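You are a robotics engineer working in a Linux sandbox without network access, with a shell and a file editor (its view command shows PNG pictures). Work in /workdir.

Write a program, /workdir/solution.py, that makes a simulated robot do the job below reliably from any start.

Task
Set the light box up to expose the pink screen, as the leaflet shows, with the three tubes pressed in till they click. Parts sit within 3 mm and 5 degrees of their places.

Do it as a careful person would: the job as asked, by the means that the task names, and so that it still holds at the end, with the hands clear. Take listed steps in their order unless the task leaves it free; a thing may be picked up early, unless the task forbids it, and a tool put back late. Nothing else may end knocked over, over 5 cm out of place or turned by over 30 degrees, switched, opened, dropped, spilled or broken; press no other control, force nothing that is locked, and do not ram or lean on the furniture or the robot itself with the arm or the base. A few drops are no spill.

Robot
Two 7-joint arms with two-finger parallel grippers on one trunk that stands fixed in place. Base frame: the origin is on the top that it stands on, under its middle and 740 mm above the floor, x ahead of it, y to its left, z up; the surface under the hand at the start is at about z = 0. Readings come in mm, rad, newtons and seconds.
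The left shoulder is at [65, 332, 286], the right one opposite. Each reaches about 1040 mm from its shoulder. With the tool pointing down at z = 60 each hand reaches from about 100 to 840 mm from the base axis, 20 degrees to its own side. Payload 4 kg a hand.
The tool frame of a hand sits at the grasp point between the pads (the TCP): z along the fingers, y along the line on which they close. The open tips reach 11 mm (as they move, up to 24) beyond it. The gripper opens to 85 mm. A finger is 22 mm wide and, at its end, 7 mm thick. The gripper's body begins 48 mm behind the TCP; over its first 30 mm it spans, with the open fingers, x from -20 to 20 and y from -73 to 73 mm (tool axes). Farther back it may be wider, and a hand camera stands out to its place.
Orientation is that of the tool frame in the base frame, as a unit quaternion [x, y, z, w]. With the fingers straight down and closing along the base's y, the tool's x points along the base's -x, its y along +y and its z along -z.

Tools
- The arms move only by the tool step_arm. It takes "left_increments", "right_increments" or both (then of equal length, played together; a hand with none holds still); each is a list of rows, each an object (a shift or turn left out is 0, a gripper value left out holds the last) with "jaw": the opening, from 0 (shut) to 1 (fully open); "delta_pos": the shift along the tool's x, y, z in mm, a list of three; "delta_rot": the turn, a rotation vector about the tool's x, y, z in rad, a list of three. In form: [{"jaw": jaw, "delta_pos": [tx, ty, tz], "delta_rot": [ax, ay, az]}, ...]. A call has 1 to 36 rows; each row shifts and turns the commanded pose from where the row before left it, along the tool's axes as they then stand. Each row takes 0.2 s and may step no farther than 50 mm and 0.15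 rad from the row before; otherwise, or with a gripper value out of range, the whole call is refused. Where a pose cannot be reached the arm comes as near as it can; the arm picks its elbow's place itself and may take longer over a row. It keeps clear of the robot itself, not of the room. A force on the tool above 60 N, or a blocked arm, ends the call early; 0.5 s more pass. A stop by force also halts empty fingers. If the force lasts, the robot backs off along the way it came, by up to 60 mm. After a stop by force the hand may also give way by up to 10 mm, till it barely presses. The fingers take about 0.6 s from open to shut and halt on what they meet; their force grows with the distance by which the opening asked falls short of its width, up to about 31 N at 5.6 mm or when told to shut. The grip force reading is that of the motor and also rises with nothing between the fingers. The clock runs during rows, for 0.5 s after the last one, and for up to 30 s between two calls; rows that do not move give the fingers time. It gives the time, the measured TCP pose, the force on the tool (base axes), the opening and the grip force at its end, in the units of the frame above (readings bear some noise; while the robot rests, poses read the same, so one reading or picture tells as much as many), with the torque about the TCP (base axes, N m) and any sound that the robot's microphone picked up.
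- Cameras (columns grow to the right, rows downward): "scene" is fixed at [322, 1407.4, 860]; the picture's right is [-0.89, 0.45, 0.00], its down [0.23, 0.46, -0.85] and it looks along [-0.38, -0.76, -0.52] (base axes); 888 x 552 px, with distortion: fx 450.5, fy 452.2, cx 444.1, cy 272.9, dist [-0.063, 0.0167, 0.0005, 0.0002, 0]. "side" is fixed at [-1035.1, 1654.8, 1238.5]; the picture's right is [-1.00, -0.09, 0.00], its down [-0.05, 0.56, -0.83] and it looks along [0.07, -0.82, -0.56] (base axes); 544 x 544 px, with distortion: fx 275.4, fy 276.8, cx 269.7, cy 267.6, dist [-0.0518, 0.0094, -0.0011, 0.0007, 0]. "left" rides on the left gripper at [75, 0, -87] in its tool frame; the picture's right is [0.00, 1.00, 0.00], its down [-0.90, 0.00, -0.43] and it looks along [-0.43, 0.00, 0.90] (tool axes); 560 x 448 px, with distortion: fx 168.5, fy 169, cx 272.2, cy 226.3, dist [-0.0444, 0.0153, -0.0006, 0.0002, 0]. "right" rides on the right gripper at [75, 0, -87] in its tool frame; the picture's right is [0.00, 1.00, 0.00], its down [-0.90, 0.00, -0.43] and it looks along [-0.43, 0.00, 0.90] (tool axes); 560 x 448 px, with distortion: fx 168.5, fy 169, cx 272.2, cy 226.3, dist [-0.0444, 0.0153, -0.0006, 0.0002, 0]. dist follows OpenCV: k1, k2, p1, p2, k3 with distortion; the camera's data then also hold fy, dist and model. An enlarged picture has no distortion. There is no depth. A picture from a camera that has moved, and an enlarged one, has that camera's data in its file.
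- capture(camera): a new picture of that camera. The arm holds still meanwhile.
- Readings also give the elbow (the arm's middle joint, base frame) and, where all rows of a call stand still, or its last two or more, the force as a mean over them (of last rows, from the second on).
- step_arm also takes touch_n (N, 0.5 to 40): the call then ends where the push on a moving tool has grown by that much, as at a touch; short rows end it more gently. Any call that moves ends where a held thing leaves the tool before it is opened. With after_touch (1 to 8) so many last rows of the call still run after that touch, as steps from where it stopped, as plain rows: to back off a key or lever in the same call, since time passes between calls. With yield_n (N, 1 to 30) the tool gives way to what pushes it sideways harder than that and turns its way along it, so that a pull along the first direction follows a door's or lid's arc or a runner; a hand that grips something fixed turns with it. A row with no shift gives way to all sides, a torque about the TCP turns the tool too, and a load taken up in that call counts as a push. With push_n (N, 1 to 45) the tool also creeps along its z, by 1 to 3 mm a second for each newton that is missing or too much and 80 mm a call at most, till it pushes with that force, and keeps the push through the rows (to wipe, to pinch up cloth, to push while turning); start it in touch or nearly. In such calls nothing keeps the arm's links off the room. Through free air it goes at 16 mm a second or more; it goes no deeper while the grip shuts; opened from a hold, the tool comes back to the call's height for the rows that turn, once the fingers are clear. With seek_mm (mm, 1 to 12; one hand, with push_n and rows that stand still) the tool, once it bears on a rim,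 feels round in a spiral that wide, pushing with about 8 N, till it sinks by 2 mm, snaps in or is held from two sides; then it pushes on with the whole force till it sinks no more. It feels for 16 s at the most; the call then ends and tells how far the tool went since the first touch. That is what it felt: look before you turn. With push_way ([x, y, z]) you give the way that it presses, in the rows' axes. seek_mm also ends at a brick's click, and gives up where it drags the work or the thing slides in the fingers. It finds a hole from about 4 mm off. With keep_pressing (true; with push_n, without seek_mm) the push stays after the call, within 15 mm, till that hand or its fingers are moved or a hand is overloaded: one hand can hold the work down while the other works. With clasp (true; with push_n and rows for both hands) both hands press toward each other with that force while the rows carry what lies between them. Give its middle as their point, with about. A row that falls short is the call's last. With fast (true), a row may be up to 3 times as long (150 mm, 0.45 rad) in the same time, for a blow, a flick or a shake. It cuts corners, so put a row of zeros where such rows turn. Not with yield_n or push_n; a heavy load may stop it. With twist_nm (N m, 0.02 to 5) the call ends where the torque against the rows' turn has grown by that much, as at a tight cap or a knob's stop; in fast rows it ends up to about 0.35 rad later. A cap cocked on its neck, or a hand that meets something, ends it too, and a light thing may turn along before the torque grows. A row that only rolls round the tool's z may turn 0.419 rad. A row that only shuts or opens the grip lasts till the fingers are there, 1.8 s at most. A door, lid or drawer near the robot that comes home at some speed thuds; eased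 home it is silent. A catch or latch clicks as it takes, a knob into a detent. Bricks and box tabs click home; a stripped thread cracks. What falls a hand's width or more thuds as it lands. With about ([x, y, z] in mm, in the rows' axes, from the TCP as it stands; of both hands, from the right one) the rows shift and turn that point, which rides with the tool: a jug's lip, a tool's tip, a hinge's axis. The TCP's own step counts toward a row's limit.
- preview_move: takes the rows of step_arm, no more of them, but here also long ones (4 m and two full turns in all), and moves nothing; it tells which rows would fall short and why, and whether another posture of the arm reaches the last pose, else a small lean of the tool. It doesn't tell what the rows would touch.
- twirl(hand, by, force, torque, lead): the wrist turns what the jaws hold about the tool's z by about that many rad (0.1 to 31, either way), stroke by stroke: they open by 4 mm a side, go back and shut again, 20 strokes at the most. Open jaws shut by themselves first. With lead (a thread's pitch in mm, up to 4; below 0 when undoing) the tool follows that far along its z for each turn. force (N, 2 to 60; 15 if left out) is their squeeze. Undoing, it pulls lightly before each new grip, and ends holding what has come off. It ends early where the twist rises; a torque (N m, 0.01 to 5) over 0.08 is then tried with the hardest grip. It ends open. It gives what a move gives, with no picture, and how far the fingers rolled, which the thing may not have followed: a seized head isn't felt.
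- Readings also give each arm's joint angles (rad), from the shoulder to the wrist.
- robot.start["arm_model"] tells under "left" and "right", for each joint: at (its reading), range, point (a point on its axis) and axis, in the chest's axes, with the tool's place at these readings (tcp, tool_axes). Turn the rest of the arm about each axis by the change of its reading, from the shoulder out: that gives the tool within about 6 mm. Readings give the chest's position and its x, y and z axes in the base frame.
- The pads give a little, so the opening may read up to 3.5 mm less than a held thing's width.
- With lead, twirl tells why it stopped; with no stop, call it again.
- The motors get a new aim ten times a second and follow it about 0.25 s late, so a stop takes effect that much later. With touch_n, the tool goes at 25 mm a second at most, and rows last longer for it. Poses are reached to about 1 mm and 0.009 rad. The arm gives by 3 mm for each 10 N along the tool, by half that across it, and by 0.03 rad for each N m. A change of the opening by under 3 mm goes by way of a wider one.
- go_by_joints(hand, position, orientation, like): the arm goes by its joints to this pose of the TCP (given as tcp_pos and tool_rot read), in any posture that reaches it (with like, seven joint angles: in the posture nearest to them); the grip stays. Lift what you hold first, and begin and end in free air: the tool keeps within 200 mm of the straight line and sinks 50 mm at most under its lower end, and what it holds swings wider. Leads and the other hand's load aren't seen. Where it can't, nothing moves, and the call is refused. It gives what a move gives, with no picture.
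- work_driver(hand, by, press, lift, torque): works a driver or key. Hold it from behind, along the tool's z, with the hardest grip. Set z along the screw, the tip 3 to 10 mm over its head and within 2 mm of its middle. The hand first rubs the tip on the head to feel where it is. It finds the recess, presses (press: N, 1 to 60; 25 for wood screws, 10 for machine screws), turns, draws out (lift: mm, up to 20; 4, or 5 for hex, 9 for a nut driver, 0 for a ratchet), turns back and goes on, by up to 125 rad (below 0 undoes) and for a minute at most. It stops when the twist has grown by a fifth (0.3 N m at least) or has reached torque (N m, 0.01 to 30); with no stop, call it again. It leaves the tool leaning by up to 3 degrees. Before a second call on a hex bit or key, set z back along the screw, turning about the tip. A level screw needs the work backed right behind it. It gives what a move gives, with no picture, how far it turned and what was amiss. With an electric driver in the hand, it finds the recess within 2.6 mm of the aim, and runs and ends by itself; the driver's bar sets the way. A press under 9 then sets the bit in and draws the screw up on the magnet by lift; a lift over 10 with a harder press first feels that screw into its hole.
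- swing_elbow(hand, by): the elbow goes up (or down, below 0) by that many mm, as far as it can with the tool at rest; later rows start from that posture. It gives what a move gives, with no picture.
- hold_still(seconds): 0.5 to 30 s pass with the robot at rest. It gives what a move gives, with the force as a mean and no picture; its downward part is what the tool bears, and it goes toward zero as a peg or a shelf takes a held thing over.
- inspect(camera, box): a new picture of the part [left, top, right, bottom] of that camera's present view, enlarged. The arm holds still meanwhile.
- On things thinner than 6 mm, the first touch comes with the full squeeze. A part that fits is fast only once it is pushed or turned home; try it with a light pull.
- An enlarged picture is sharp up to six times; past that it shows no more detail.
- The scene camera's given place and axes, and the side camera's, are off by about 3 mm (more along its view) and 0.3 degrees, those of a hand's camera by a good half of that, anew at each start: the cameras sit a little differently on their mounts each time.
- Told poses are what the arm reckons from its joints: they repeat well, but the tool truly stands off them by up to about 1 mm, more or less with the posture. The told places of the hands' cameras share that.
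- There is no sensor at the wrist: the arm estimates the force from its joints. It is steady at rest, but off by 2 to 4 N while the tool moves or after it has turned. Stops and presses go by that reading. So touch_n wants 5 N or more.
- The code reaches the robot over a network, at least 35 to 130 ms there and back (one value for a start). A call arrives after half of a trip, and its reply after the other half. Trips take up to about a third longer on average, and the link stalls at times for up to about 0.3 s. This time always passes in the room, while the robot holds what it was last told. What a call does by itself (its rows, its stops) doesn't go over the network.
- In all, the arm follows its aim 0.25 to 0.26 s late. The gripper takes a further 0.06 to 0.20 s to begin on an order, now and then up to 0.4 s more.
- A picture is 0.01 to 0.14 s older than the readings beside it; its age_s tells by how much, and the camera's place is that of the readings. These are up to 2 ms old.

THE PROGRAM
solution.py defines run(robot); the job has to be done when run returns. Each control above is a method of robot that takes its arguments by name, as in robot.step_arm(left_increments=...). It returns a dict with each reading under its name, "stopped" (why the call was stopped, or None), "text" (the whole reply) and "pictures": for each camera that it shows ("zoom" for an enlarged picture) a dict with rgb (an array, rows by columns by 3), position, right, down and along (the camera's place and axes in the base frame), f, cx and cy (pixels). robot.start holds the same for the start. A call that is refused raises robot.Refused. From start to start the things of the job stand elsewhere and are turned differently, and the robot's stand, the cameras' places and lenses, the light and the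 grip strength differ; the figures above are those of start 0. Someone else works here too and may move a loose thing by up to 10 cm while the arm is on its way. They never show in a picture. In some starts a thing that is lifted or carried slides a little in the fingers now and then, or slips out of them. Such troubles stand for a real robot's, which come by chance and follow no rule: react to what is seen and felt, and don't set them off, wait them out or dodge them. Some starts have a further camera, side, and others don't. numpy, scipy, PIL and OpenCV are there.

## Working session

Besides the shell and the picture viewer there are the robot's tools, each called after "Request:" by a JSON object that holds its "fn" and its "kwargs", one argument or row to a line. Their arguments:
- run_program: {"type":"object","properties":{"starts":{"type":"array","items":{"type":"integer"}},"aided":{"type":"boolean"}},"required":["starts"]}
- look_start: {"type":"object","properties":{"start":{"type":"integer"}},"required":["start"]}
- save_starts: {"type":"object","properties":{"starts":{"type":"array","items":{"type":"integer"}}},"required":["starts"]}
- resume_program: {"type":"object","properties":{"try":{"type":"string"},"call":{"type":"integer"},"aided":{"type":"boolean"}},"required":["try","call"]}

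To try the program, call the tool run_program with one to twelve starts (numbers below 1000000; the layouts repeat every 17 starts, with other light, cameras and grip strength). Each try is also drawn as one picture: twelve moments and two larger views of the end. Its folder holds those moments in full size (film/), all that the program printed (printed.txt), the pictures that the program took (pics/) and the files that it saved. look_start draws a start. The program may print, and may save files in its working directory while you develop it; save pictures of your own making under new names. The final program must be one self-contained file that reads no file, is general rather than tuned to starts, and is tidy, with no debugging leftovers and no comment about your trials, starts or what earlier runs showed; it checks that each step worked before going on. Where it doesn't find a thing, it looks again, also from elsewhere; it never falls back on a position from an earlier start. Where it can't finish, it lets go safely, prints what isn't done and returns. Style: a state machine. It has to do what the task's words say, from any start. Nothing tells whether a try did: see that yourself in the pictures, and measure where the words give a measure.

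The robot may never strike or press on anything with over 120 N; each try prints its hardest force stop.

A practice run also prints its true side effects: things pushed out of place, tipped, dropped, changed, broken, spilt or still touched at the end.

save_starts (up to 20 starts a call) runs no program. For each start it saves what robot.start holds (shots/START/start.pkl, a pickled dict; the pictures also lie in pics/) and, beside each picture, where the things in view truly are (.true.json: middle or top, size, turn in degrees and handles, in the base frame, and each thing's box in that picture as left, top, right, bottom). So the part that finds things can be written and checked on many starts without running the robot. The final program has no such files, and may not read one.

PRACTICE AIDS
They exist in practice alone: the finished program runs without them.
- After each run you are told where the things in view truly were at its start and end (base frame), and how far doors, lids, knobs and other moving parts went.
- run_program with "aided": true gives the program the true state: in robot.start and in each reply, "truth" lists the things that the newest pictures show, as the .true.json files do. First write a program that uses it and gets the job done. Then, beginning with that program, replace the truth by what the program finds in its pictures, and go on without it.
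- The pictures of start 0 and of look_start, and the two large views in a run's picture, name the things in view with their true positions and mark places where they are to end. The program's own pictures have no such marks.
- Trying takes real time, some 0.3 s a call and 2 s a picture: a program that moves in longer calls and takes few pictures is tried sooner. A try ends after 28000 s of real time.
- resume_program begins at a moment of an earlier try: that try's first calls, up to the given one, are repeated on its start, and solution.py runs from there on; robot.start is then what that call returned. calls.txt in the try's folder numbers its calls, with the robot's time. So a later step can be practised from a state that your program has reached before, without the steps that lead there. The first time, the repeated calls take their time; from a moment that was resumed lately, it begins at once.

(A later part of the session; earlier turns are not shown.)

```bash
cd /workdir; cat src/p4_planning.py
```

```text
# ---------------------------------------------------------------- reach and clearance

def posture(hand, tool):
    """The arm's joint angles for that tool pose with the elbow up, or None if out of reach."""
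    side = SIDES[hand]
    wrist = apply(tool, -309.5 * Z) - (60, side * 330, 286)
    span, heading = np.linalg.norm(wrist), np.arctan2(wrist[1], wrist[0])
    if not 255 < span < 718:
        return None
    elbow = np.arccos((span ** 2 - 420 ** 2 - 314 ** 2) / (2 * 420 * 314))
    shoulder = np.arccos(wrist[2] / span) - np.arctan2(314 * np.sin(elbow), 420 + 314 * np.cos(elbow))
    rest = (turn(Z, heading) @ turn(Y, shoulder + elbow))[:3, :3].T @ tool[:3, :3]
    return np.array([-side * heading, shoulder, 0, elbow, side * np.arctan2(rest[1, 2], rest[0, 2]),
                     np.arccos(rest[2, 2].clip(-1, 1)), side * np.arctan2(-rest[2, 1], rest[2, 0])])


def strain(hand, tool):
    """How awkward that pose is for the arm: 0 when free, infinite at a joint's limit or by the robot itself."""
    joints, side = posture(hand, tool), SIDES[hand]
    if joints is None:
        return np.inf
    palm, wrist = apply(tool, [-60 * Z, -300 * Z])
    elbow = apply(shift(60, side * 330, 286) @ turn(Z, -side * joints[0]) @ turn(Y, joints[1]), 420 * Z)
    x, y, z = np.linspace(elbow, wrist, 9).T
    from_mast = np.hypot(x + z / 4 - 25, y).min()
    from_column = min(np.hypot(point[0] - 60, point[1] + side * 330) for point in (palm, wrist))
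    nearness = np.array([ramp(abs(joints[0]), 1.7, 2.6), ramp(joints[3], 2.25, 2.5), ramp(joints[3], 0.9, 0.3),
                         ramp(abs(joints[4]), 1.0, 2.4), ramp(joints[5], 0.45, 0.12), ramp(joints[5], 1.7, 2.0),
                         ramp(abs(joints[6]), 2.3, 2.85), ramp(from_column, 210, 138), ramp(from_mast, 135, 102)])
    return np.inf if nearness.max() >= 1 else 2 * (nearness ** 2).sum()


@lru_cache(maxsize=64)
def hand_points(opening):
    """Points all over the hand and wrist in the tool frame, and the room that each needs."""
    tip = finger_reach(opening)
    camera_parts = [((-56, -33), (-17, 17), (-122, -85)), ((40, 99), (-20, 20), (-140, -82)),
                    ((0, 80), (-46, 46), (-165, -140))]
    points = np.concatenate([grid(*block, step=4.5 if block[2][1] > tip - 10 else 13)
                             for block in gripper_blocks(opening) + camera_parts])
    wrist = -np.arange(125, 340, 20)[:, None] * Z
    room = np.r_[np.minimum(0.8 + 0.05 * (tip - points[:, 2]), 6), np.full(len(wrist), 48)]
    return np.r_[points, wrist], room


def room_around(points, things, needed=0.0):
    """The least room that these points have to spare over the table and beside the things."""
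    gaps = [points[:, 2]] + [thing.distance(points) for thing in things]
    return float((np.min(gaps, 0) - needed).min())


def hand_room(tool, opening, things):
    points, room = hand_points(round(opening))
    return room_around(apply(tool, points), things, room)


def raised(pose, height):
    return shift(z=height) @ pose


def backed_off(tool, distance):
    return tool @ shift(z=-distance)


def sweep(start, goal, long_way, timing, bulge):
    """Poses from start to goal; the tool turns about the vertical the short or the long way."""
    *_, z, w = Rotation.from_matrix(goal[:3, :3] @ start[:3, :3].T).as_quat(canonical=True)
    yaw = 2 * np.arctan2(z, w)
    yaw -= np.copysign(2 * np.pi, yaw) * long_way
    unturned = turn(Z, -yaw) @ goal
    distance, angle = gap_between(start, goal)
    poses = []
    for share in np.linspace(0, 1, int(max((distance + bulge) / 20, max(angle, abs(yaw)) / 0.1)) + 2):
        turned = np.interp(share, (0, 0.5, 1), (0, timing, 1))
        pose = turn(Z, yaw * turned) @ blend(start, unturned, turned)
        pose[:3, 3] = start[:3, 3] + share * (goal[:3, 3] - start[:3, 3]) + bulge * np.sin(np.pi * share) * X
        poses.append(pose)
    return poses


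def route(hand, start, goal, opening, things, load=None):
    """Poses that lead the hand to goal, low but well clear of all things, or None.

    load is the held thing in the tool frame. Near the ends, less room is asked where they have less.
    """
    def room(tool):
        spare = hand_room(tool, opening, things)
        return spare if load is None else min(spare, room_around(apply(tool @ load.pose, load.shape.skin), things))

    def clear(tool):
        eased = [spare - 2 + 0.1 * np.linalg.norm(tool[:2, 3] - end[:2, 3]) for end, spare in at_ends]
        return room(tool) > min(12.0, *eased)

    at_ends = [(start, room(start)), (goal, room(goal))]
    for extra in (0, 25, 50, 80, 120, 170):
        ends = [raised(pose, max(0, min(start[2, 3], goal[2, 3]) + extra - pose[2, 3])) for pose in (start, goal)]
        for bulge, timing, long_way in itertools.product((0, 80, 170, -70), (0.5, 0.1, 0.9), (0, 1)):
            poses = sweep(*ends, long_way, timing, bulge)
            if all(strain(hand, pose) < np.inf for pose in poses[2:]) and all(map(clear, poses)):
                return poses + [goal]
    return None


# ---------------------------------------------------------------- grips

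Grip = namedtuple("Grip", "cost pose width opening")
Plan = namedtuple("Plan", "cost hand grip goal")
Push = namedtuple("Push", "cost hand opening start end")
HOVER, LIFT = 70.0, 30.0
DROOP = {GLASS: 40.0}                 # how far a part's far end may sink if it slides in the fingers

# For a toppled part: the (cost, pose) ways to put it down, and the turn that leaves it alike.
RIGHTING = {RING: ([(0, np.eye(4)), (1, shift(z=12) @ turn(Y, 0.6)), (10, shift(z=21) @ AS_RING)], FLIP),
            PAD: ([(0, shift(z=28) @ turn(X, 0.6)), (1, shift(z=39) @ turn(X, 0.9))], turn(Z, np.pi))}


def grip_at(cost, point, yaw, depth, width, gap, pitch=0, roll=0):
    """A grip whose fingertips end depth beyond a point of the part; angles in degrees."""
    pose = (shift(*point) @ turn(Z, np.radians(yaw)) @ turn(X, np.radians(roll)) @ turn(Y, np.radians(180 + pitch))
            @ shift(z=depth - finger_reach(width)))
    return Grip(cost + (pitch / 16) ** 2 + (roll / 10) ** 2 + (gap < 5), pose, width, width + 2 * gap)


def deepest(depth, pitch):
    """The depth at which a leaning fingertip's lower corner goes that deep."""
    return (depth - 11 * abs(np.sin(np.radians(pitch)))) / np.cos(np.radians(pitch))


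def tube_grips(gap):
    return [grip_at((x / 22) ** 2 + 0.8 * (5.5 - depth), (x, 0, 0), yaw, deepest(depth, pitch), 15, gap, pitch, roll)
            for x in (0, 12, -12, 24, -24, 38, -38, 52, -52, 64, -64) for yaw in (0, 180) for depth in (5.5, 3)
            for pitch in (0, 12, -12, 24, -24, 38, -38) for roll in (0, 12, -12)]


def bar_grips(cost, y, top, depth, width, gap):
    """Across either long bar of a frame, whose middles lie at plus and minus y."""
    return [grip_at(cost + (x / 12) ** 2, (x, side * y, top), yaw, deepest(depth, pitch), width, gap, pitch)
            for side in (1, -1) for yaw in (0, 180) for x in (0, 12, -12, 25, -25) for pitch in (0, 12, -12, 24, -24)]


def glass_grips(gap):
    """Mainly across a corner of the frame, since the glass's weight can lever a bar out of a weak grip."""
    return bar_grips(12, 79, GLASS.top, 10.4, 12, gap) + [
        grip_at(0.5 * (y < 0) + abs(pitch) / 5, (x * 104.8, y * 74.5, GLASS.top), yaw - x * y * 55,
                deepest(10.2, pitch), 36.8, gap, pitch)
        for x in (1, -1) for y in (1, -1) for yaw in (0, 180) for pitch in (0, 10, -10)]


def screen_grips(gap):
    return bar_grips(0, 61.5, SCREEN.top, 11.3, 20, gap)


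def pad_grips(gap):
    """By a peg; and for a toppled pad, by a long edge."""
    by_peg = [grip_at(0.3 * (1 - side * np.cos(np.radians(yaw))), (side * PEG_X, 0, PEG_TOP - 15), yaw,
                      deepest(17, pitch), 15.4, gap, pitch)
              for side in (1, -1) for yaw in range(0, 360, 30) for pitch in range(-45, 46, 15)]
    on_edge = [grip_at(12 + (x / 25) ** 2, (x, 0, 49.6), yaw, 24, PAD_TOP, gap, pitch)
               for x in (0, 25, -25, 50, -50) for yaw in (0, 180) for pitch in (0, 20, -20, 40, -40)]
    return by_peg + [grip._replace(pose=shift(z=PAD_TOP / 2) @ turn(X, side * np.pi / 2) @ grip.pose)
                     for grip in on_edge for side in (1, -1)]


def ring_grips(gap):
    """From above; and for a ring on its side, across it or by its faces."""
    standing = [grip_at(0.2 * (11 - depth), (0, 0, 17), yaw, deepest(depth, pitch), 42, gap, pitch)
                for yaw in range(0, 360, 15) for depth in (11, 4) for pitch in range(-45, 46, 15)]
    across = [grip_at(8, (0, 0, 0), yaw, 10, 42, gap, pitch, roll)
              for yaw in (0, 180) for pitch in (0, 15, -15, 30, -30) for roll in (0, 15, -15)]
    by_faces = [grip_at(12, (0, 0, 0), yaw, 8, 28, gap, pitch) for yaw in (90, 270) for pitch in (0, 20, -20, 40, -40)]
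    lying = [grip._replace(pose=inverse(AS_RING) @ grip.pose) for grip in across + by_faces]
    return standing + lying


@lru_cache(maxsize=None)
def grips_for(shape):
    """The ways to hold a part, the best first, each with a wide and a narrow gap beside the open fingers."""
    grips = {TUBE: tube_grips, GLASS: glass_grips, SCREEN: screen_grips, PAD: pad_grips, RING: ring_grips}[shape]
    return sorted(grips(8) + grips(3.5), key=lambda grip: grip.cost)


def rolled_upright(pose, down=-Z):
    """A tube's pose rolled about its length so that its z is as opposed to down as it can be."""
    side = unit(np.cross(pose[:3, 0], down))
    return make_pose(np.stack([pose[:3, 0], side, np.cross(pose[:3, 0], side)], 1), pose[:3, 3])


def toppled(shape, pose):
    """Whether the part lies so that it has to be set upright before it can go to its seat."""
    return shape is RING and abs(pose[2, 2]) < 0.55 or shape is PAD and pose[2, 2] < 0.3


def alike_poses(shape, pose):
    """The poses in which the part lies just as it does at pose."""
    if shape is RING and toppled(shape, pose):
        return [pose, pose @ FLIP]
    yaws = range(0, 360, 30) if shape is RING else (0,) if shape in (GLASS, BOX) else (0, 180)
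    return [pose @ turn(Z, np.radians(yaw)) for yaw in yaws]


def tool_for(shape, goal, grip_pose):
    """The tool's pose that brings a part held so to goal; a tube is rolled till the tool stands upright."""
    if shape is TUBE:
        goal = goal @ inverse(rolled_upright(np.eye(4), grip_pose[:3, 2]))
    return goal @ grip_pose


def visit_cost(hand, tool, opening, things, rises, lifted=()):
    """How awkward it is to come to that tool pose and to rise from it; infinite if the hand cannot.

    What is lifted is only in the way while the hand comes.
    """
    coming, leaving = [tool, backed_off(tool, HOVER)], [raised(tool, rises), raised(tool, rises / 2)]
    cost, all_things = max(strain(hand, pose) for pose in coming + leaving[:1]), [*lifted, *things]
    if (cost == np.inf or any(hand_room(pose, opening, all_things) < 0 for pose in coming)
            or any(hand_room(pose, opening, things) < 0 for pose in leaving)):
        return np.inf
    beside = [raised(tool, 2) @ shift(step, step) for step in (2, -2)]
    return cost + 1.5 * any(hand_room(pose, opening, all_things) < 0 for pose in beside)


def best_goal(hand, part, grip, goals, things, budget):
    """The cheapest (cost, pose) within the budget of the goals to which the part can be carried in that grip."""
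    best = (budget, None)
    lifted, load = raised(part.pose @ grip.pose, LIFT), Thing(part.shape, inverse(grip.pose))
    for cost, goal in goals:
        tool = tool_for(part.shape, goal, grip.pose)
        cost += visit_cost(hand, tool, grip.width + 8, things, HOVER) if cost < best[0] else 0
        if cost < best[0] and route(hand, lifted, raised(tool, HOVER), grip.width, things, load):
            best = (cost, goal)
    return best


def plan_move(part, goals, others, ready=None, shunned=()):
    """The best hand, grip and goal for moving the part to one of the (cost, pose) goals, or None.

    The ready hand is preferred. Grips near a shunned (hand, tool pose), where something went wrong, cost more.
    """
    best = Plan(np.inf, None, None, None)
    for grip in grips_for(part.shape):
        if grip.cost >= best.cost:
            break
        tool = part.pose @ grip.pose
        alike = [hand for hand, pose in shunned if np.all(np.less(gap_between(tool, pose), (20, 0.5)))]
        for hand, side in SIDES.items():
            cost = grip.cost + 1.5 * alike.count(hand) + 0.4 * (hand != ready) + max(0, -side * tool[1, 3] / 300)
            cost += visit_cost(hand, tool, grip.opening, others, LIFT, [part]) if cost < best.cost else 0
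            if cost < best.cost - 0.05:
                extra, goal = best_goal(hand, part, grip, goals, others, best.cost - cost)
                best = best if goal is None else Plan(cost + extra, hand, grip, goal)
    return best if best.hand else None


def staging_goals(part, others):
    """(cost, pose) places near the box, on the table or a board, where the part can be put down.

    A toppled part is best set upright, or on its edge so that it tips onto its underside.
    """
    heights = relief(others)
    near, around = (cv2.dilate(heights, np.ones((size, size))) for size in (13, 41))
    box = next(thing for thing in others if thing.shape is BOX)
    goals = []
    for x, y, yaw in itertools.product(range(170, 500, 30), range(-330, 331, 30), range(0, 360, 45)):
        pose = shift(x, box.position[1] + y) @ turn(Z, np.radians(yaw))
        cells = cells_of(apply(pose, part.shape.supports))
        uneven = np.ptp(heights[cells]) > 2
        if near[cells].max() < BOARD_TOP + 2 and not (uneven and part.shape in (TUBE, RING)):
            cost = gap_between(pose, part.pose)[0] / 300 + 2 * uneven + 2 * (around[cells].max() > BOARD_TOP + 2)
            goals.append((cost, raised(pose, heights[cells].max() - part.shape.bounds[2, 0])))
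    goals = sorted(goals, key=lambda goal: goal[0])[:80]
    if not toppled(part.shape, part.pose):
        return goals
    ways, flip = RIGHTING[part.shape]
    return [(cost + extra, pose @ way @ alike) for extra, way in ways
            for cost, pose in goals for alike in (np.eye(4), flip)]


def grip_cost(part, others):
    """The cost of the best grip that a hand has room for."""
    return next((grip.cost for grip in grips_for(part.shape) for hand in HANDS
                 if visit_cost(hand, part.pose @ grip.pose, grip.opening, others, LIFT, [part]) < np.inf), np.inf)


def push_starts(flat, others):
    """(cost, hand, tool pose), the best first, of shut fingers behind the -x end of a tube that lies at flat."""
    starts = []
    for yaw, skew, aside, roll in itertools.product((0, 90, 180, 270), (0, 15, -15), (0, 5, -5, 9, -9, 12, -12),
                                                    (0, 10, -10, 20, -20)):
        behind = TUBE.bounds[0, 1] + (16 if yaw % 180 == 0 else 18) + abs(skew) / 8
        depth = 3 - abs(roll) / 6
        start = flat @ turn(X, np.radians(roll)) @ grip_at(0, (-behind, aside, 0), yaw + skew, depth, 0, 0).pose
        if hand_room(start, 0, others) > 0:
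            cost = (aside / 6) ** 2 + abs(roll) / 10 + abs(skew) / 15 + (yaw % 180 > 0)
            starts += [(cost + visit_cost(hand, start, 0, others, LIFT), hand, start) for hand in HANDS]
    return sorted((start for start in starts if start[0] < np.inf), key=lambda start: start[0])


def pushes_along(tube, flat, others):
    """Pushes with shut fingers that slide the tube along the x of flat."""
    tall = [thing for thing in others if thing.shape not in (TUBE_BOARD, PAD_BOARD, TUBE)]
    starts = push_starts(flat, others)[:12]
    for length in (40, 80, 120, 160, 200) if starts else ():
        slide = [shift(*(share * length * flat[:3, 0])) for share in np.linspace(0, 1, 7)]
        if min(thing.distance(apply(step @ tube.pose, TUBE.skin)).min() for step in slide for thing in tall) < -1.5:
            break
        afterwards = length / 40 + grip_cost(Thing(TUBE, slide[-1] @ tube.pose), others)
        for cost, hand, start in starts:
            cost += afterwards + max(visit_cost(hand, step @ start, 0, others, LIFT) for step in slide[1:])
            yield Push(cost, hand, 0, start, slide[-1] @ start)


def pushes_aside(tube, flat, others):
    """Pushes that draw the tube along the y of flat, away from a low edge; open fingers keep it from rolling off."""
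    moved = Thing(TUBE, shift(*14 * flat[:3, 1]) @ tube.pose)
    if min(thing.distance(apply(moved.pose, TUBE.skin)).min() for thing in others) < -2.5:
        return
    afterwards = 1 + grip_cost(moved, others)
    for hand, yaw, pitch, depth in itertools.product(HANDS, (0, 180), (0, 12, -12, 24, -24, 38, -38), (-3, -4.5)):
        grip = grip_at(-depth, (0, 0, 0), yaw, deepest(depth, pitch), 15, 8, pitch)
        ends = [shift(*length * flat[:3, 1]) @ flat @ grip.pose for length in (0, 22)]
        cost = afterwards + grip.cost + max(visit_cost(hand, pose, grip.opening, others, LIFT) for pose in ends)
        yield Push(cost, hand, grip.opening, *ends)


def plan_push(tube, others):
    """The best push that takes a hemmed-in tube to where it can be gripped, or None."""
    flats = [shift(*tube.position) @ turn(Z, yaw_of(tube.pose) + way) for way in (0, np.pi)]
    pushes = [push for flat in flats for kind in (pushes_along, pushes_aside) for push in kind(tube, flat, others)]
    return min((push for push in pushes if push.cost < np.inf), key=lambda push: push.cost, default=None)
```

```bash
cd /workdir; sed -n 200,260p runs/037_start1009/log.txt | cut -c1-200; cat dev/resume_world.py; cat dev/build.sh; grep -n "" runs/037_start1009/calls.txt | sed -n '150,215p' | cut -c1-120
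```

```text
   search#60 pad v43-50:  [145.9 -74.4   3.1] yaw 116.8 tilt 1.8 sc 0.56
   search#61 tube v43-50:  [151.3 486.9   7.4] yaw -97.0 tilt -0.1 sc 0.57 |  [162.8 504.   16.9] yaw 82.9 tilt -1.7 sc 0.37
   search#62 ring v43-50:  [ 214.1 -234.1    9.2] yaw 0.0 tilt 0.2 sc 0.63 |  [ 284.8 -247.4    8.8] yaw -0.9 tilt 25.8 sc 0.46 |  [289.  114.3   2.1] yaw 0.1 tilt 4.9 sc 0.28
   search#63 tube board v43-50:  [ 343.  -128.4   -0.1] yaw -93.4 tilt 0.0 sc 0.43 |  [323.9 486.5  -0. ] yaw -96.5 tilt 0.0 sc 0.32
   search#64 pad board v43-50:  [ 343.3 -123.8    0. ] yaw -93.4 tilt 0.0 sc 0.58 |  [323.2 480.   -0.3] yaw -96.4 tilt 0.0 sc 0.27
   TRUE [([361.0, 165.0, 30.0], 90.0, 11), ([152.0, 486.0, 8.0], -97.0, 121), ([405.0, 165.0, 30.0], 90.0, 15)]
   BELIEF [([151.0, 487.0, 7.0], -97, 0, 0.57)]
== choose tube cpu 107
   plan tube [151.3 486.9   7.4] yaw -97.0 tilt -0.1 sc 0.57 left cost 6.0 at [24.   0.6 -2.7] lean 12 open 22.0 staging [405.4 165.4  29.4]
== push tube cpu 109
  440.7 r go_b 0 [79.9, -545.1, 340.3] F[0.0, -1.2, 0.4] w85.2 G0 q3=0.1 q7=1.5 e695 
  448.9 l go_b 0 [272.6, 472.3, 249.8] F[-0.6, 0.1, -1.9] w85.2 G0 q3=0.0 q7=-1.1 e700 
  450.3 l step 4 [243.0, 475.5, 169.6] F[0.2, 0.6, -1.2] w85.2 G0 q3=0.0 q7=-1.1 e693 
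   search#65 tube v51-51:  [150.3 486.3   9.4] yaw 83.8 tilt -1.7 sc 0.67
  454.0 l step 6 [166.7, 485.5, 118.2] F[-1.0, -2.1, 1.3] w85.2 G0 q3=0.1 q7=-1.1 e691 
   search#66 tube v52-53:  [151.5 485.7   9.3] yaw 83.2 tilt -1.6 sc 0.76
   search#67 tube v51-53:  [152.  486.2   7.8] yaw 82.8 tilt 0.1 sc 0.72
  459.1 l step 2J [167.0, 485.4, 118.1] F[0.6, -1.6, -1.0] w0.0 G19 q3=0.1 q7=-1.1 e691 
  461.0 l step 6 [195.2, 570.3, 96.2] F[-2.1, 1.5, -0.3] w0.0 G18 q3=0.2 q7=-0.9 e664 
  462.0 l step 2 [182.2, 570.1, 60.2] F[-0.6, 0.2, 0.8] w0.0 G19 q3=0.2 q7=-0.9 e646 
  464.8 l step 11 T6 [170.6, 571.3, 30.6] F[0.4, -2.2, -0.6] w0.0 G18 q3=0.2 q7=-1.0 e626 
  470.7 l step 27 T8 [160.8, 491.7, 30.2] F[0.2, 3.4, -0.4] w0.0 G16 q3=0.2 q7=-1.2 e633 
  471.5 l step 1 [161.1, 494.7, 30.3] F[-1.3, 0.8, -0.3] w0.0 G19 q3=0.2 q7=-1.1 e633 
  472.9 l step 4 [169.8, 493.4, 53.5] F[-0.5, 2.6, 0.1] w0.0 G18 q3=0.2 q7=-1.1 e653 
  473.9 l step 2 [184.9, 490.6, 96.8] F[-1.4, 2.7, -1.4] w0.0 G19 q3=0.2 q7=-1.1 e678 
== choose tube cpu 118
   plan tube [143.2 415.8   7.8] yaw -97.2 tilt -0.1 sc 0.57 left cost 19.5 at [60.9  0.8  3.9] lean 40 open 31 staging [170.  165.6   8. ]
== approach tube cpu 121
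  478.6 l step 2J [184.9, 490.7, 96.4] F[-1.4, 2.1, -1.7] w30.8 G0 q3=0.2 q7=-1.1 e677 
  480.9 l step 8 [223.7, 431.7, 112.2] F[-0.8, 2.8, 0.1] w30.8 G0 q3=-0.0 q7=-0.5 e635 
  481.7 l step 1 [223.7, 434.0, 111.1] F[-4.4, 1.6, 0.7] w30.8 G0 q3=-0.0 q7=-0.5 e633 
   search#68 tube v54-54:  [138.  407.4   9.1] yaw 83.3 tilt -1.5 sc 0.57
  485.5 l step 6 [152.2, 396.0, 65.0] F[-0.2, 1.2, -1.0] w30.8 G0 q3=0.0 q7=-0.4 e616 
   search#69 tube v55-56:  [141.2 410.5   7.7] yaw 82.7 tilt -0.4 sc 0.68
   search#70 tube v54-56:  [141.3 411.    7.7] yaw -97.4 tilt -0.0 sc 0.64
== grip tube cpu 124
  489.7 l step 1 [148.0, 382.8, 54.5] F[-1.7, 2.1, 0.7] w30.8 G0 q3=-0.0 q7=-0.4 e607 
  492.5 l step 11 T6 [143.2, 370.9, 37.8] F[0.2, -3.6, 1.0] w30.8 G0 q3=-0.0 q7=-0.3 e590 
!! TROUBLE the fingers met something 10 mm before their place
== recover tube cpu 124
  495.0 l step 4 [148.8, 384.0, 55.8] F[-1.4, -1.1, -0.8] w30.8 G0 q3=-0.0 q7=-0.4 e609 
  496.0 l step 2 [159.7, 411.6, 91.8] F[-1.4, -2.5, -1.5] w30.8 G0 q3=0.0 q7=-0.4 e635 
== survey tube cpu 124
  498.4 l step 9 [210.5, 537.3, 257.9] F[-0.6, -1.7, -0.1] w30.8 G0 q3=0.1 q7=-0.4 e665 
  499.8 l step 2J [210.5, 537.4, 257.7] F[-0.5, -0.8, 0.0] w85.2 G0 q3=0.1 q7=-0.4 e665 
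  506.2 l go_b 0 [350.0, 20.2, 289.9] F[0.6, -2.7, -0.2] w85.2 G0 q3=-0.0 q7=-2.4 e688 
  509.4 l go_b 0 [350.1, 220.2, 290.0] F[-1.4, -1.3, 0.2] w85.2 G0 q3=0.1 q7=-1.9 e706 
  513.4 l go_b 0 [349.8, 420.2, 290.4] F[2.4, -2.0, 1.3] w85.2 G0 q3=0.4 q7=-1.3 e707 
  517.0 l go_b 0 [259.6, 130.2, 289.9] F[1.7, -0.5, 0.0] w85.2 G0 q3=-0.1 q7=-0.8 e706 
  525.5 l go_b 0 [79.7, 544.6, 339.8] F[1.9, -2.1, -1.0] w85.2 G0 q3=0.1 q7=1.5 e695 
  537.3 r go_b 0 [349.7, -20.3, 289.7] F[1.8, -1.0, -0.3] w85.2 G0 q3=-0.0 q7=-2.4 e688 
  540.6 r go_b 0 [349.9, -220.5, 289.8] F[-0.3, 0.5, 0.2] w85.2 G0 q3=0.1 q7=-1.9 e706 
  544.5 r go_b 0 [349.7, -420.4, 290.0] F[-0.2, 0.9, -0.7] w85.2 G0 q3=0.4 q7=-1.3 e707 
  548.2 r go_b 0 [259.6, -129.5, 290.0] F[-0.2, -1.1, 0.6] w85.2 G0 q3=-0.2 q7=-0.8 e706 
   search#71 light box v57-64:  [361.2 164.8  -0.3] yaw -90.0 tilt 0.2 sc 0.79
   search#72 leaflet v57-64:  [637.3 188.9   0. ] yaw -91.3 tilt 0.0 sc 0.59
   search#73 film glass v57-64:  [432.1 518.6   8.9] yaw 2.9 tilt 0.3 sc 0.88
   search#74 screen v57-64:  [386.9 -94.2   7.8] yaw 141.7 tilt 0.5 sc 0.75
   search#75 pad v57-64:  [147.5 -74.5   4.5] yaw 117.0 tilt 2.0 sc 0.58
   search#76 tube v57-64:  [141.4 410.4   7.5] yaw -97.0 tilt 0.2 sc 0.61
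   search#77 ring v57-64:  [ 213.5 -234.2    7.7] yaw -0.0 tilt 0.2 sc 0.69 |  [ 284.2 -247.7    8.3] yaw -0.6 tilt 25.4 sc 0.50 |  [433.4 210.8   1.3] yaw -0.0 tilt 5.2 sc 0.26
"""resume_world.py RUN_START N [drops SALT DICT] -> solution.py that begins with the world as known at survey N of that try"""
import sys,pickle,glob,numpy as np
d='/workdir/runs/'+sys.argv[1].replace('_','_start')+'/'
W,step=pickle.load(open(d+f'world{int(sys.argv[2]):02d}.pkl','rb'))
W=[(n,np.round(p,5).tolist(),float(sc),seat) for n,p,sc,seat in W]
import os
if os.environ.get('LOST'):
    W=[(n,(np.eye(4)+np.outer([*eval(os.environ['LOST']),0],[0,0,0,1])).tolist() if n==step and seat is None else p,max(sc,0.3),seat) for n,p,sc,seat in W]
s=''.join(open(f).read() for f in sorted(glob.glob('/workdir/src/p*.py')))+open('/workdir/dev/tail.py').read()
s+=f'''
_W={W!r}
_init=Job.__init__
def _i(self,robot):
    _init(self,robot); SH={{_nm(s):s for s in (BOX,TUBE,GLASS,SCREEN,PAD,RING,TUBE_BOARD,PAD_BOARD,LEAFLET,STAND)}}
    self.things=[]
    for n,p,sc,seat in _W:
        t=Thing(SH[n],np.array(p),sc); self.things.append(t)
        if seat is not None: self.seated[t]=seat
    self.step=[s for s in STEPS if s.shape.name=={step!r}][0]
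    self.arm=min(self.arms.values(),key=lambda a:a.pose[2,3]); self.arm.clicks=len(self.seated_of(TUBE))
Job.__init__=_i
'''
if len(sys.argv)>3: s+=f'_SALT={sys.argv[4]}; _NDROP={sys.argv[5]}\n'+open('/workdir/dev/drops.py').read()
open('/workdir/solution.py','w').write(s); print(step,[(n,np.round(np.array(p)[:3,3]).tolist(),seat) for n,p,sc,seat in W])
#!/bin/bash
# build.sh [final | drops SALT "{'tube':2,...}"]
cd /workdir
if [ "$1" = final ]; then cat src/p*.py > solution.py
elif [ "$1" = drops ]; then (cat src/p*.py dev/tail.py; echo "_SALT=$2; _NDROP=$3"; cat dev/drops.py) > solution.py
else cat src/p*.py dev/tail.py > solution.py; fi
python -c "import ast;ast.parse(open('solution.py').read())" && wc -l solution.py
150:150 334.6 s step_arm
151:151 335.4 s step_arm
152:152 336.2 s step_arm
153:153 337.0 s step_arm
154:154 338.1 s hold_still
155:155 338.2 s capture
156:156 338.3 s inspect
157:157 339.2 s step_arm
158:158 342.3 s step_arm
159:159 343.4 s hold_still
160:160 343.5 s capture
161:161 344.7 s step_arm
162:162 346.1 s step_arm
163:163 347.1 s step_arm
164:164 348.5 s step_arm
165:165 349.6 s hold_still
166:166 349.7 s capture
167:167 349.8 s inspect
168:168 358.8 s hold_still
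169:169 360.2 s step_arm
170:170 361.2 s step_arm
171:171 362.4 s step_arm
172:172 365.6 s go_by_joints
173:173 366.7 s hold_still
174:174 366.8 s capture
175:175 368.6 s go_by_joints
176:176 369.7 s hold_still
177:177 369.8 s capture
178:178 372.1 s go_by_joints
179:179 373.2 s hold_still
180:180 373.3 s capture
181:181 376.3 s go_by_joints
182:182 377.4 s hold_still
183:183 377.5 s capture
184:184 384.7 s go_by_joints
185:185 396.6 s go_by_joints
186:186 397.7 s hold_still
187:187 397.8 s capture
188:188 399.6 s go_by_joints
189:189 400.7 s hold_still
190:190 400.8 s capture
191:191 403.1 s go_by_joints
192:192 404.2 s hold_still
193:193 404.3 s capture
194:194 407.2 s go_by_joints
195:195 408.3 s hold_still
196:196 408.4 s capture
197:197 440.7 s go_by_joints
198:198 448.9 s go_by_joints
199:199 450.3 s step_arm
200:200 451.4 s hold_still
201:201 451.5 s capture
202:202 452.2 s preview_move
203:203 454.0 s step_arm
204:204 455.1 s hold_still
205:205 455.2 s capture
206:206 455.3 s inspect
207:207 459.1 s step_arm
208:208 459.2 s preview_move
209:209 461.0 s step_arm
210:210 462.0 s step_arm
211:211 464.8 s step_arm
212:212 470.7 s step_arm
213:213 471.5 s step_arm
214:214 472.9 s step_arm
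215:215 473.9 s step_arm
```

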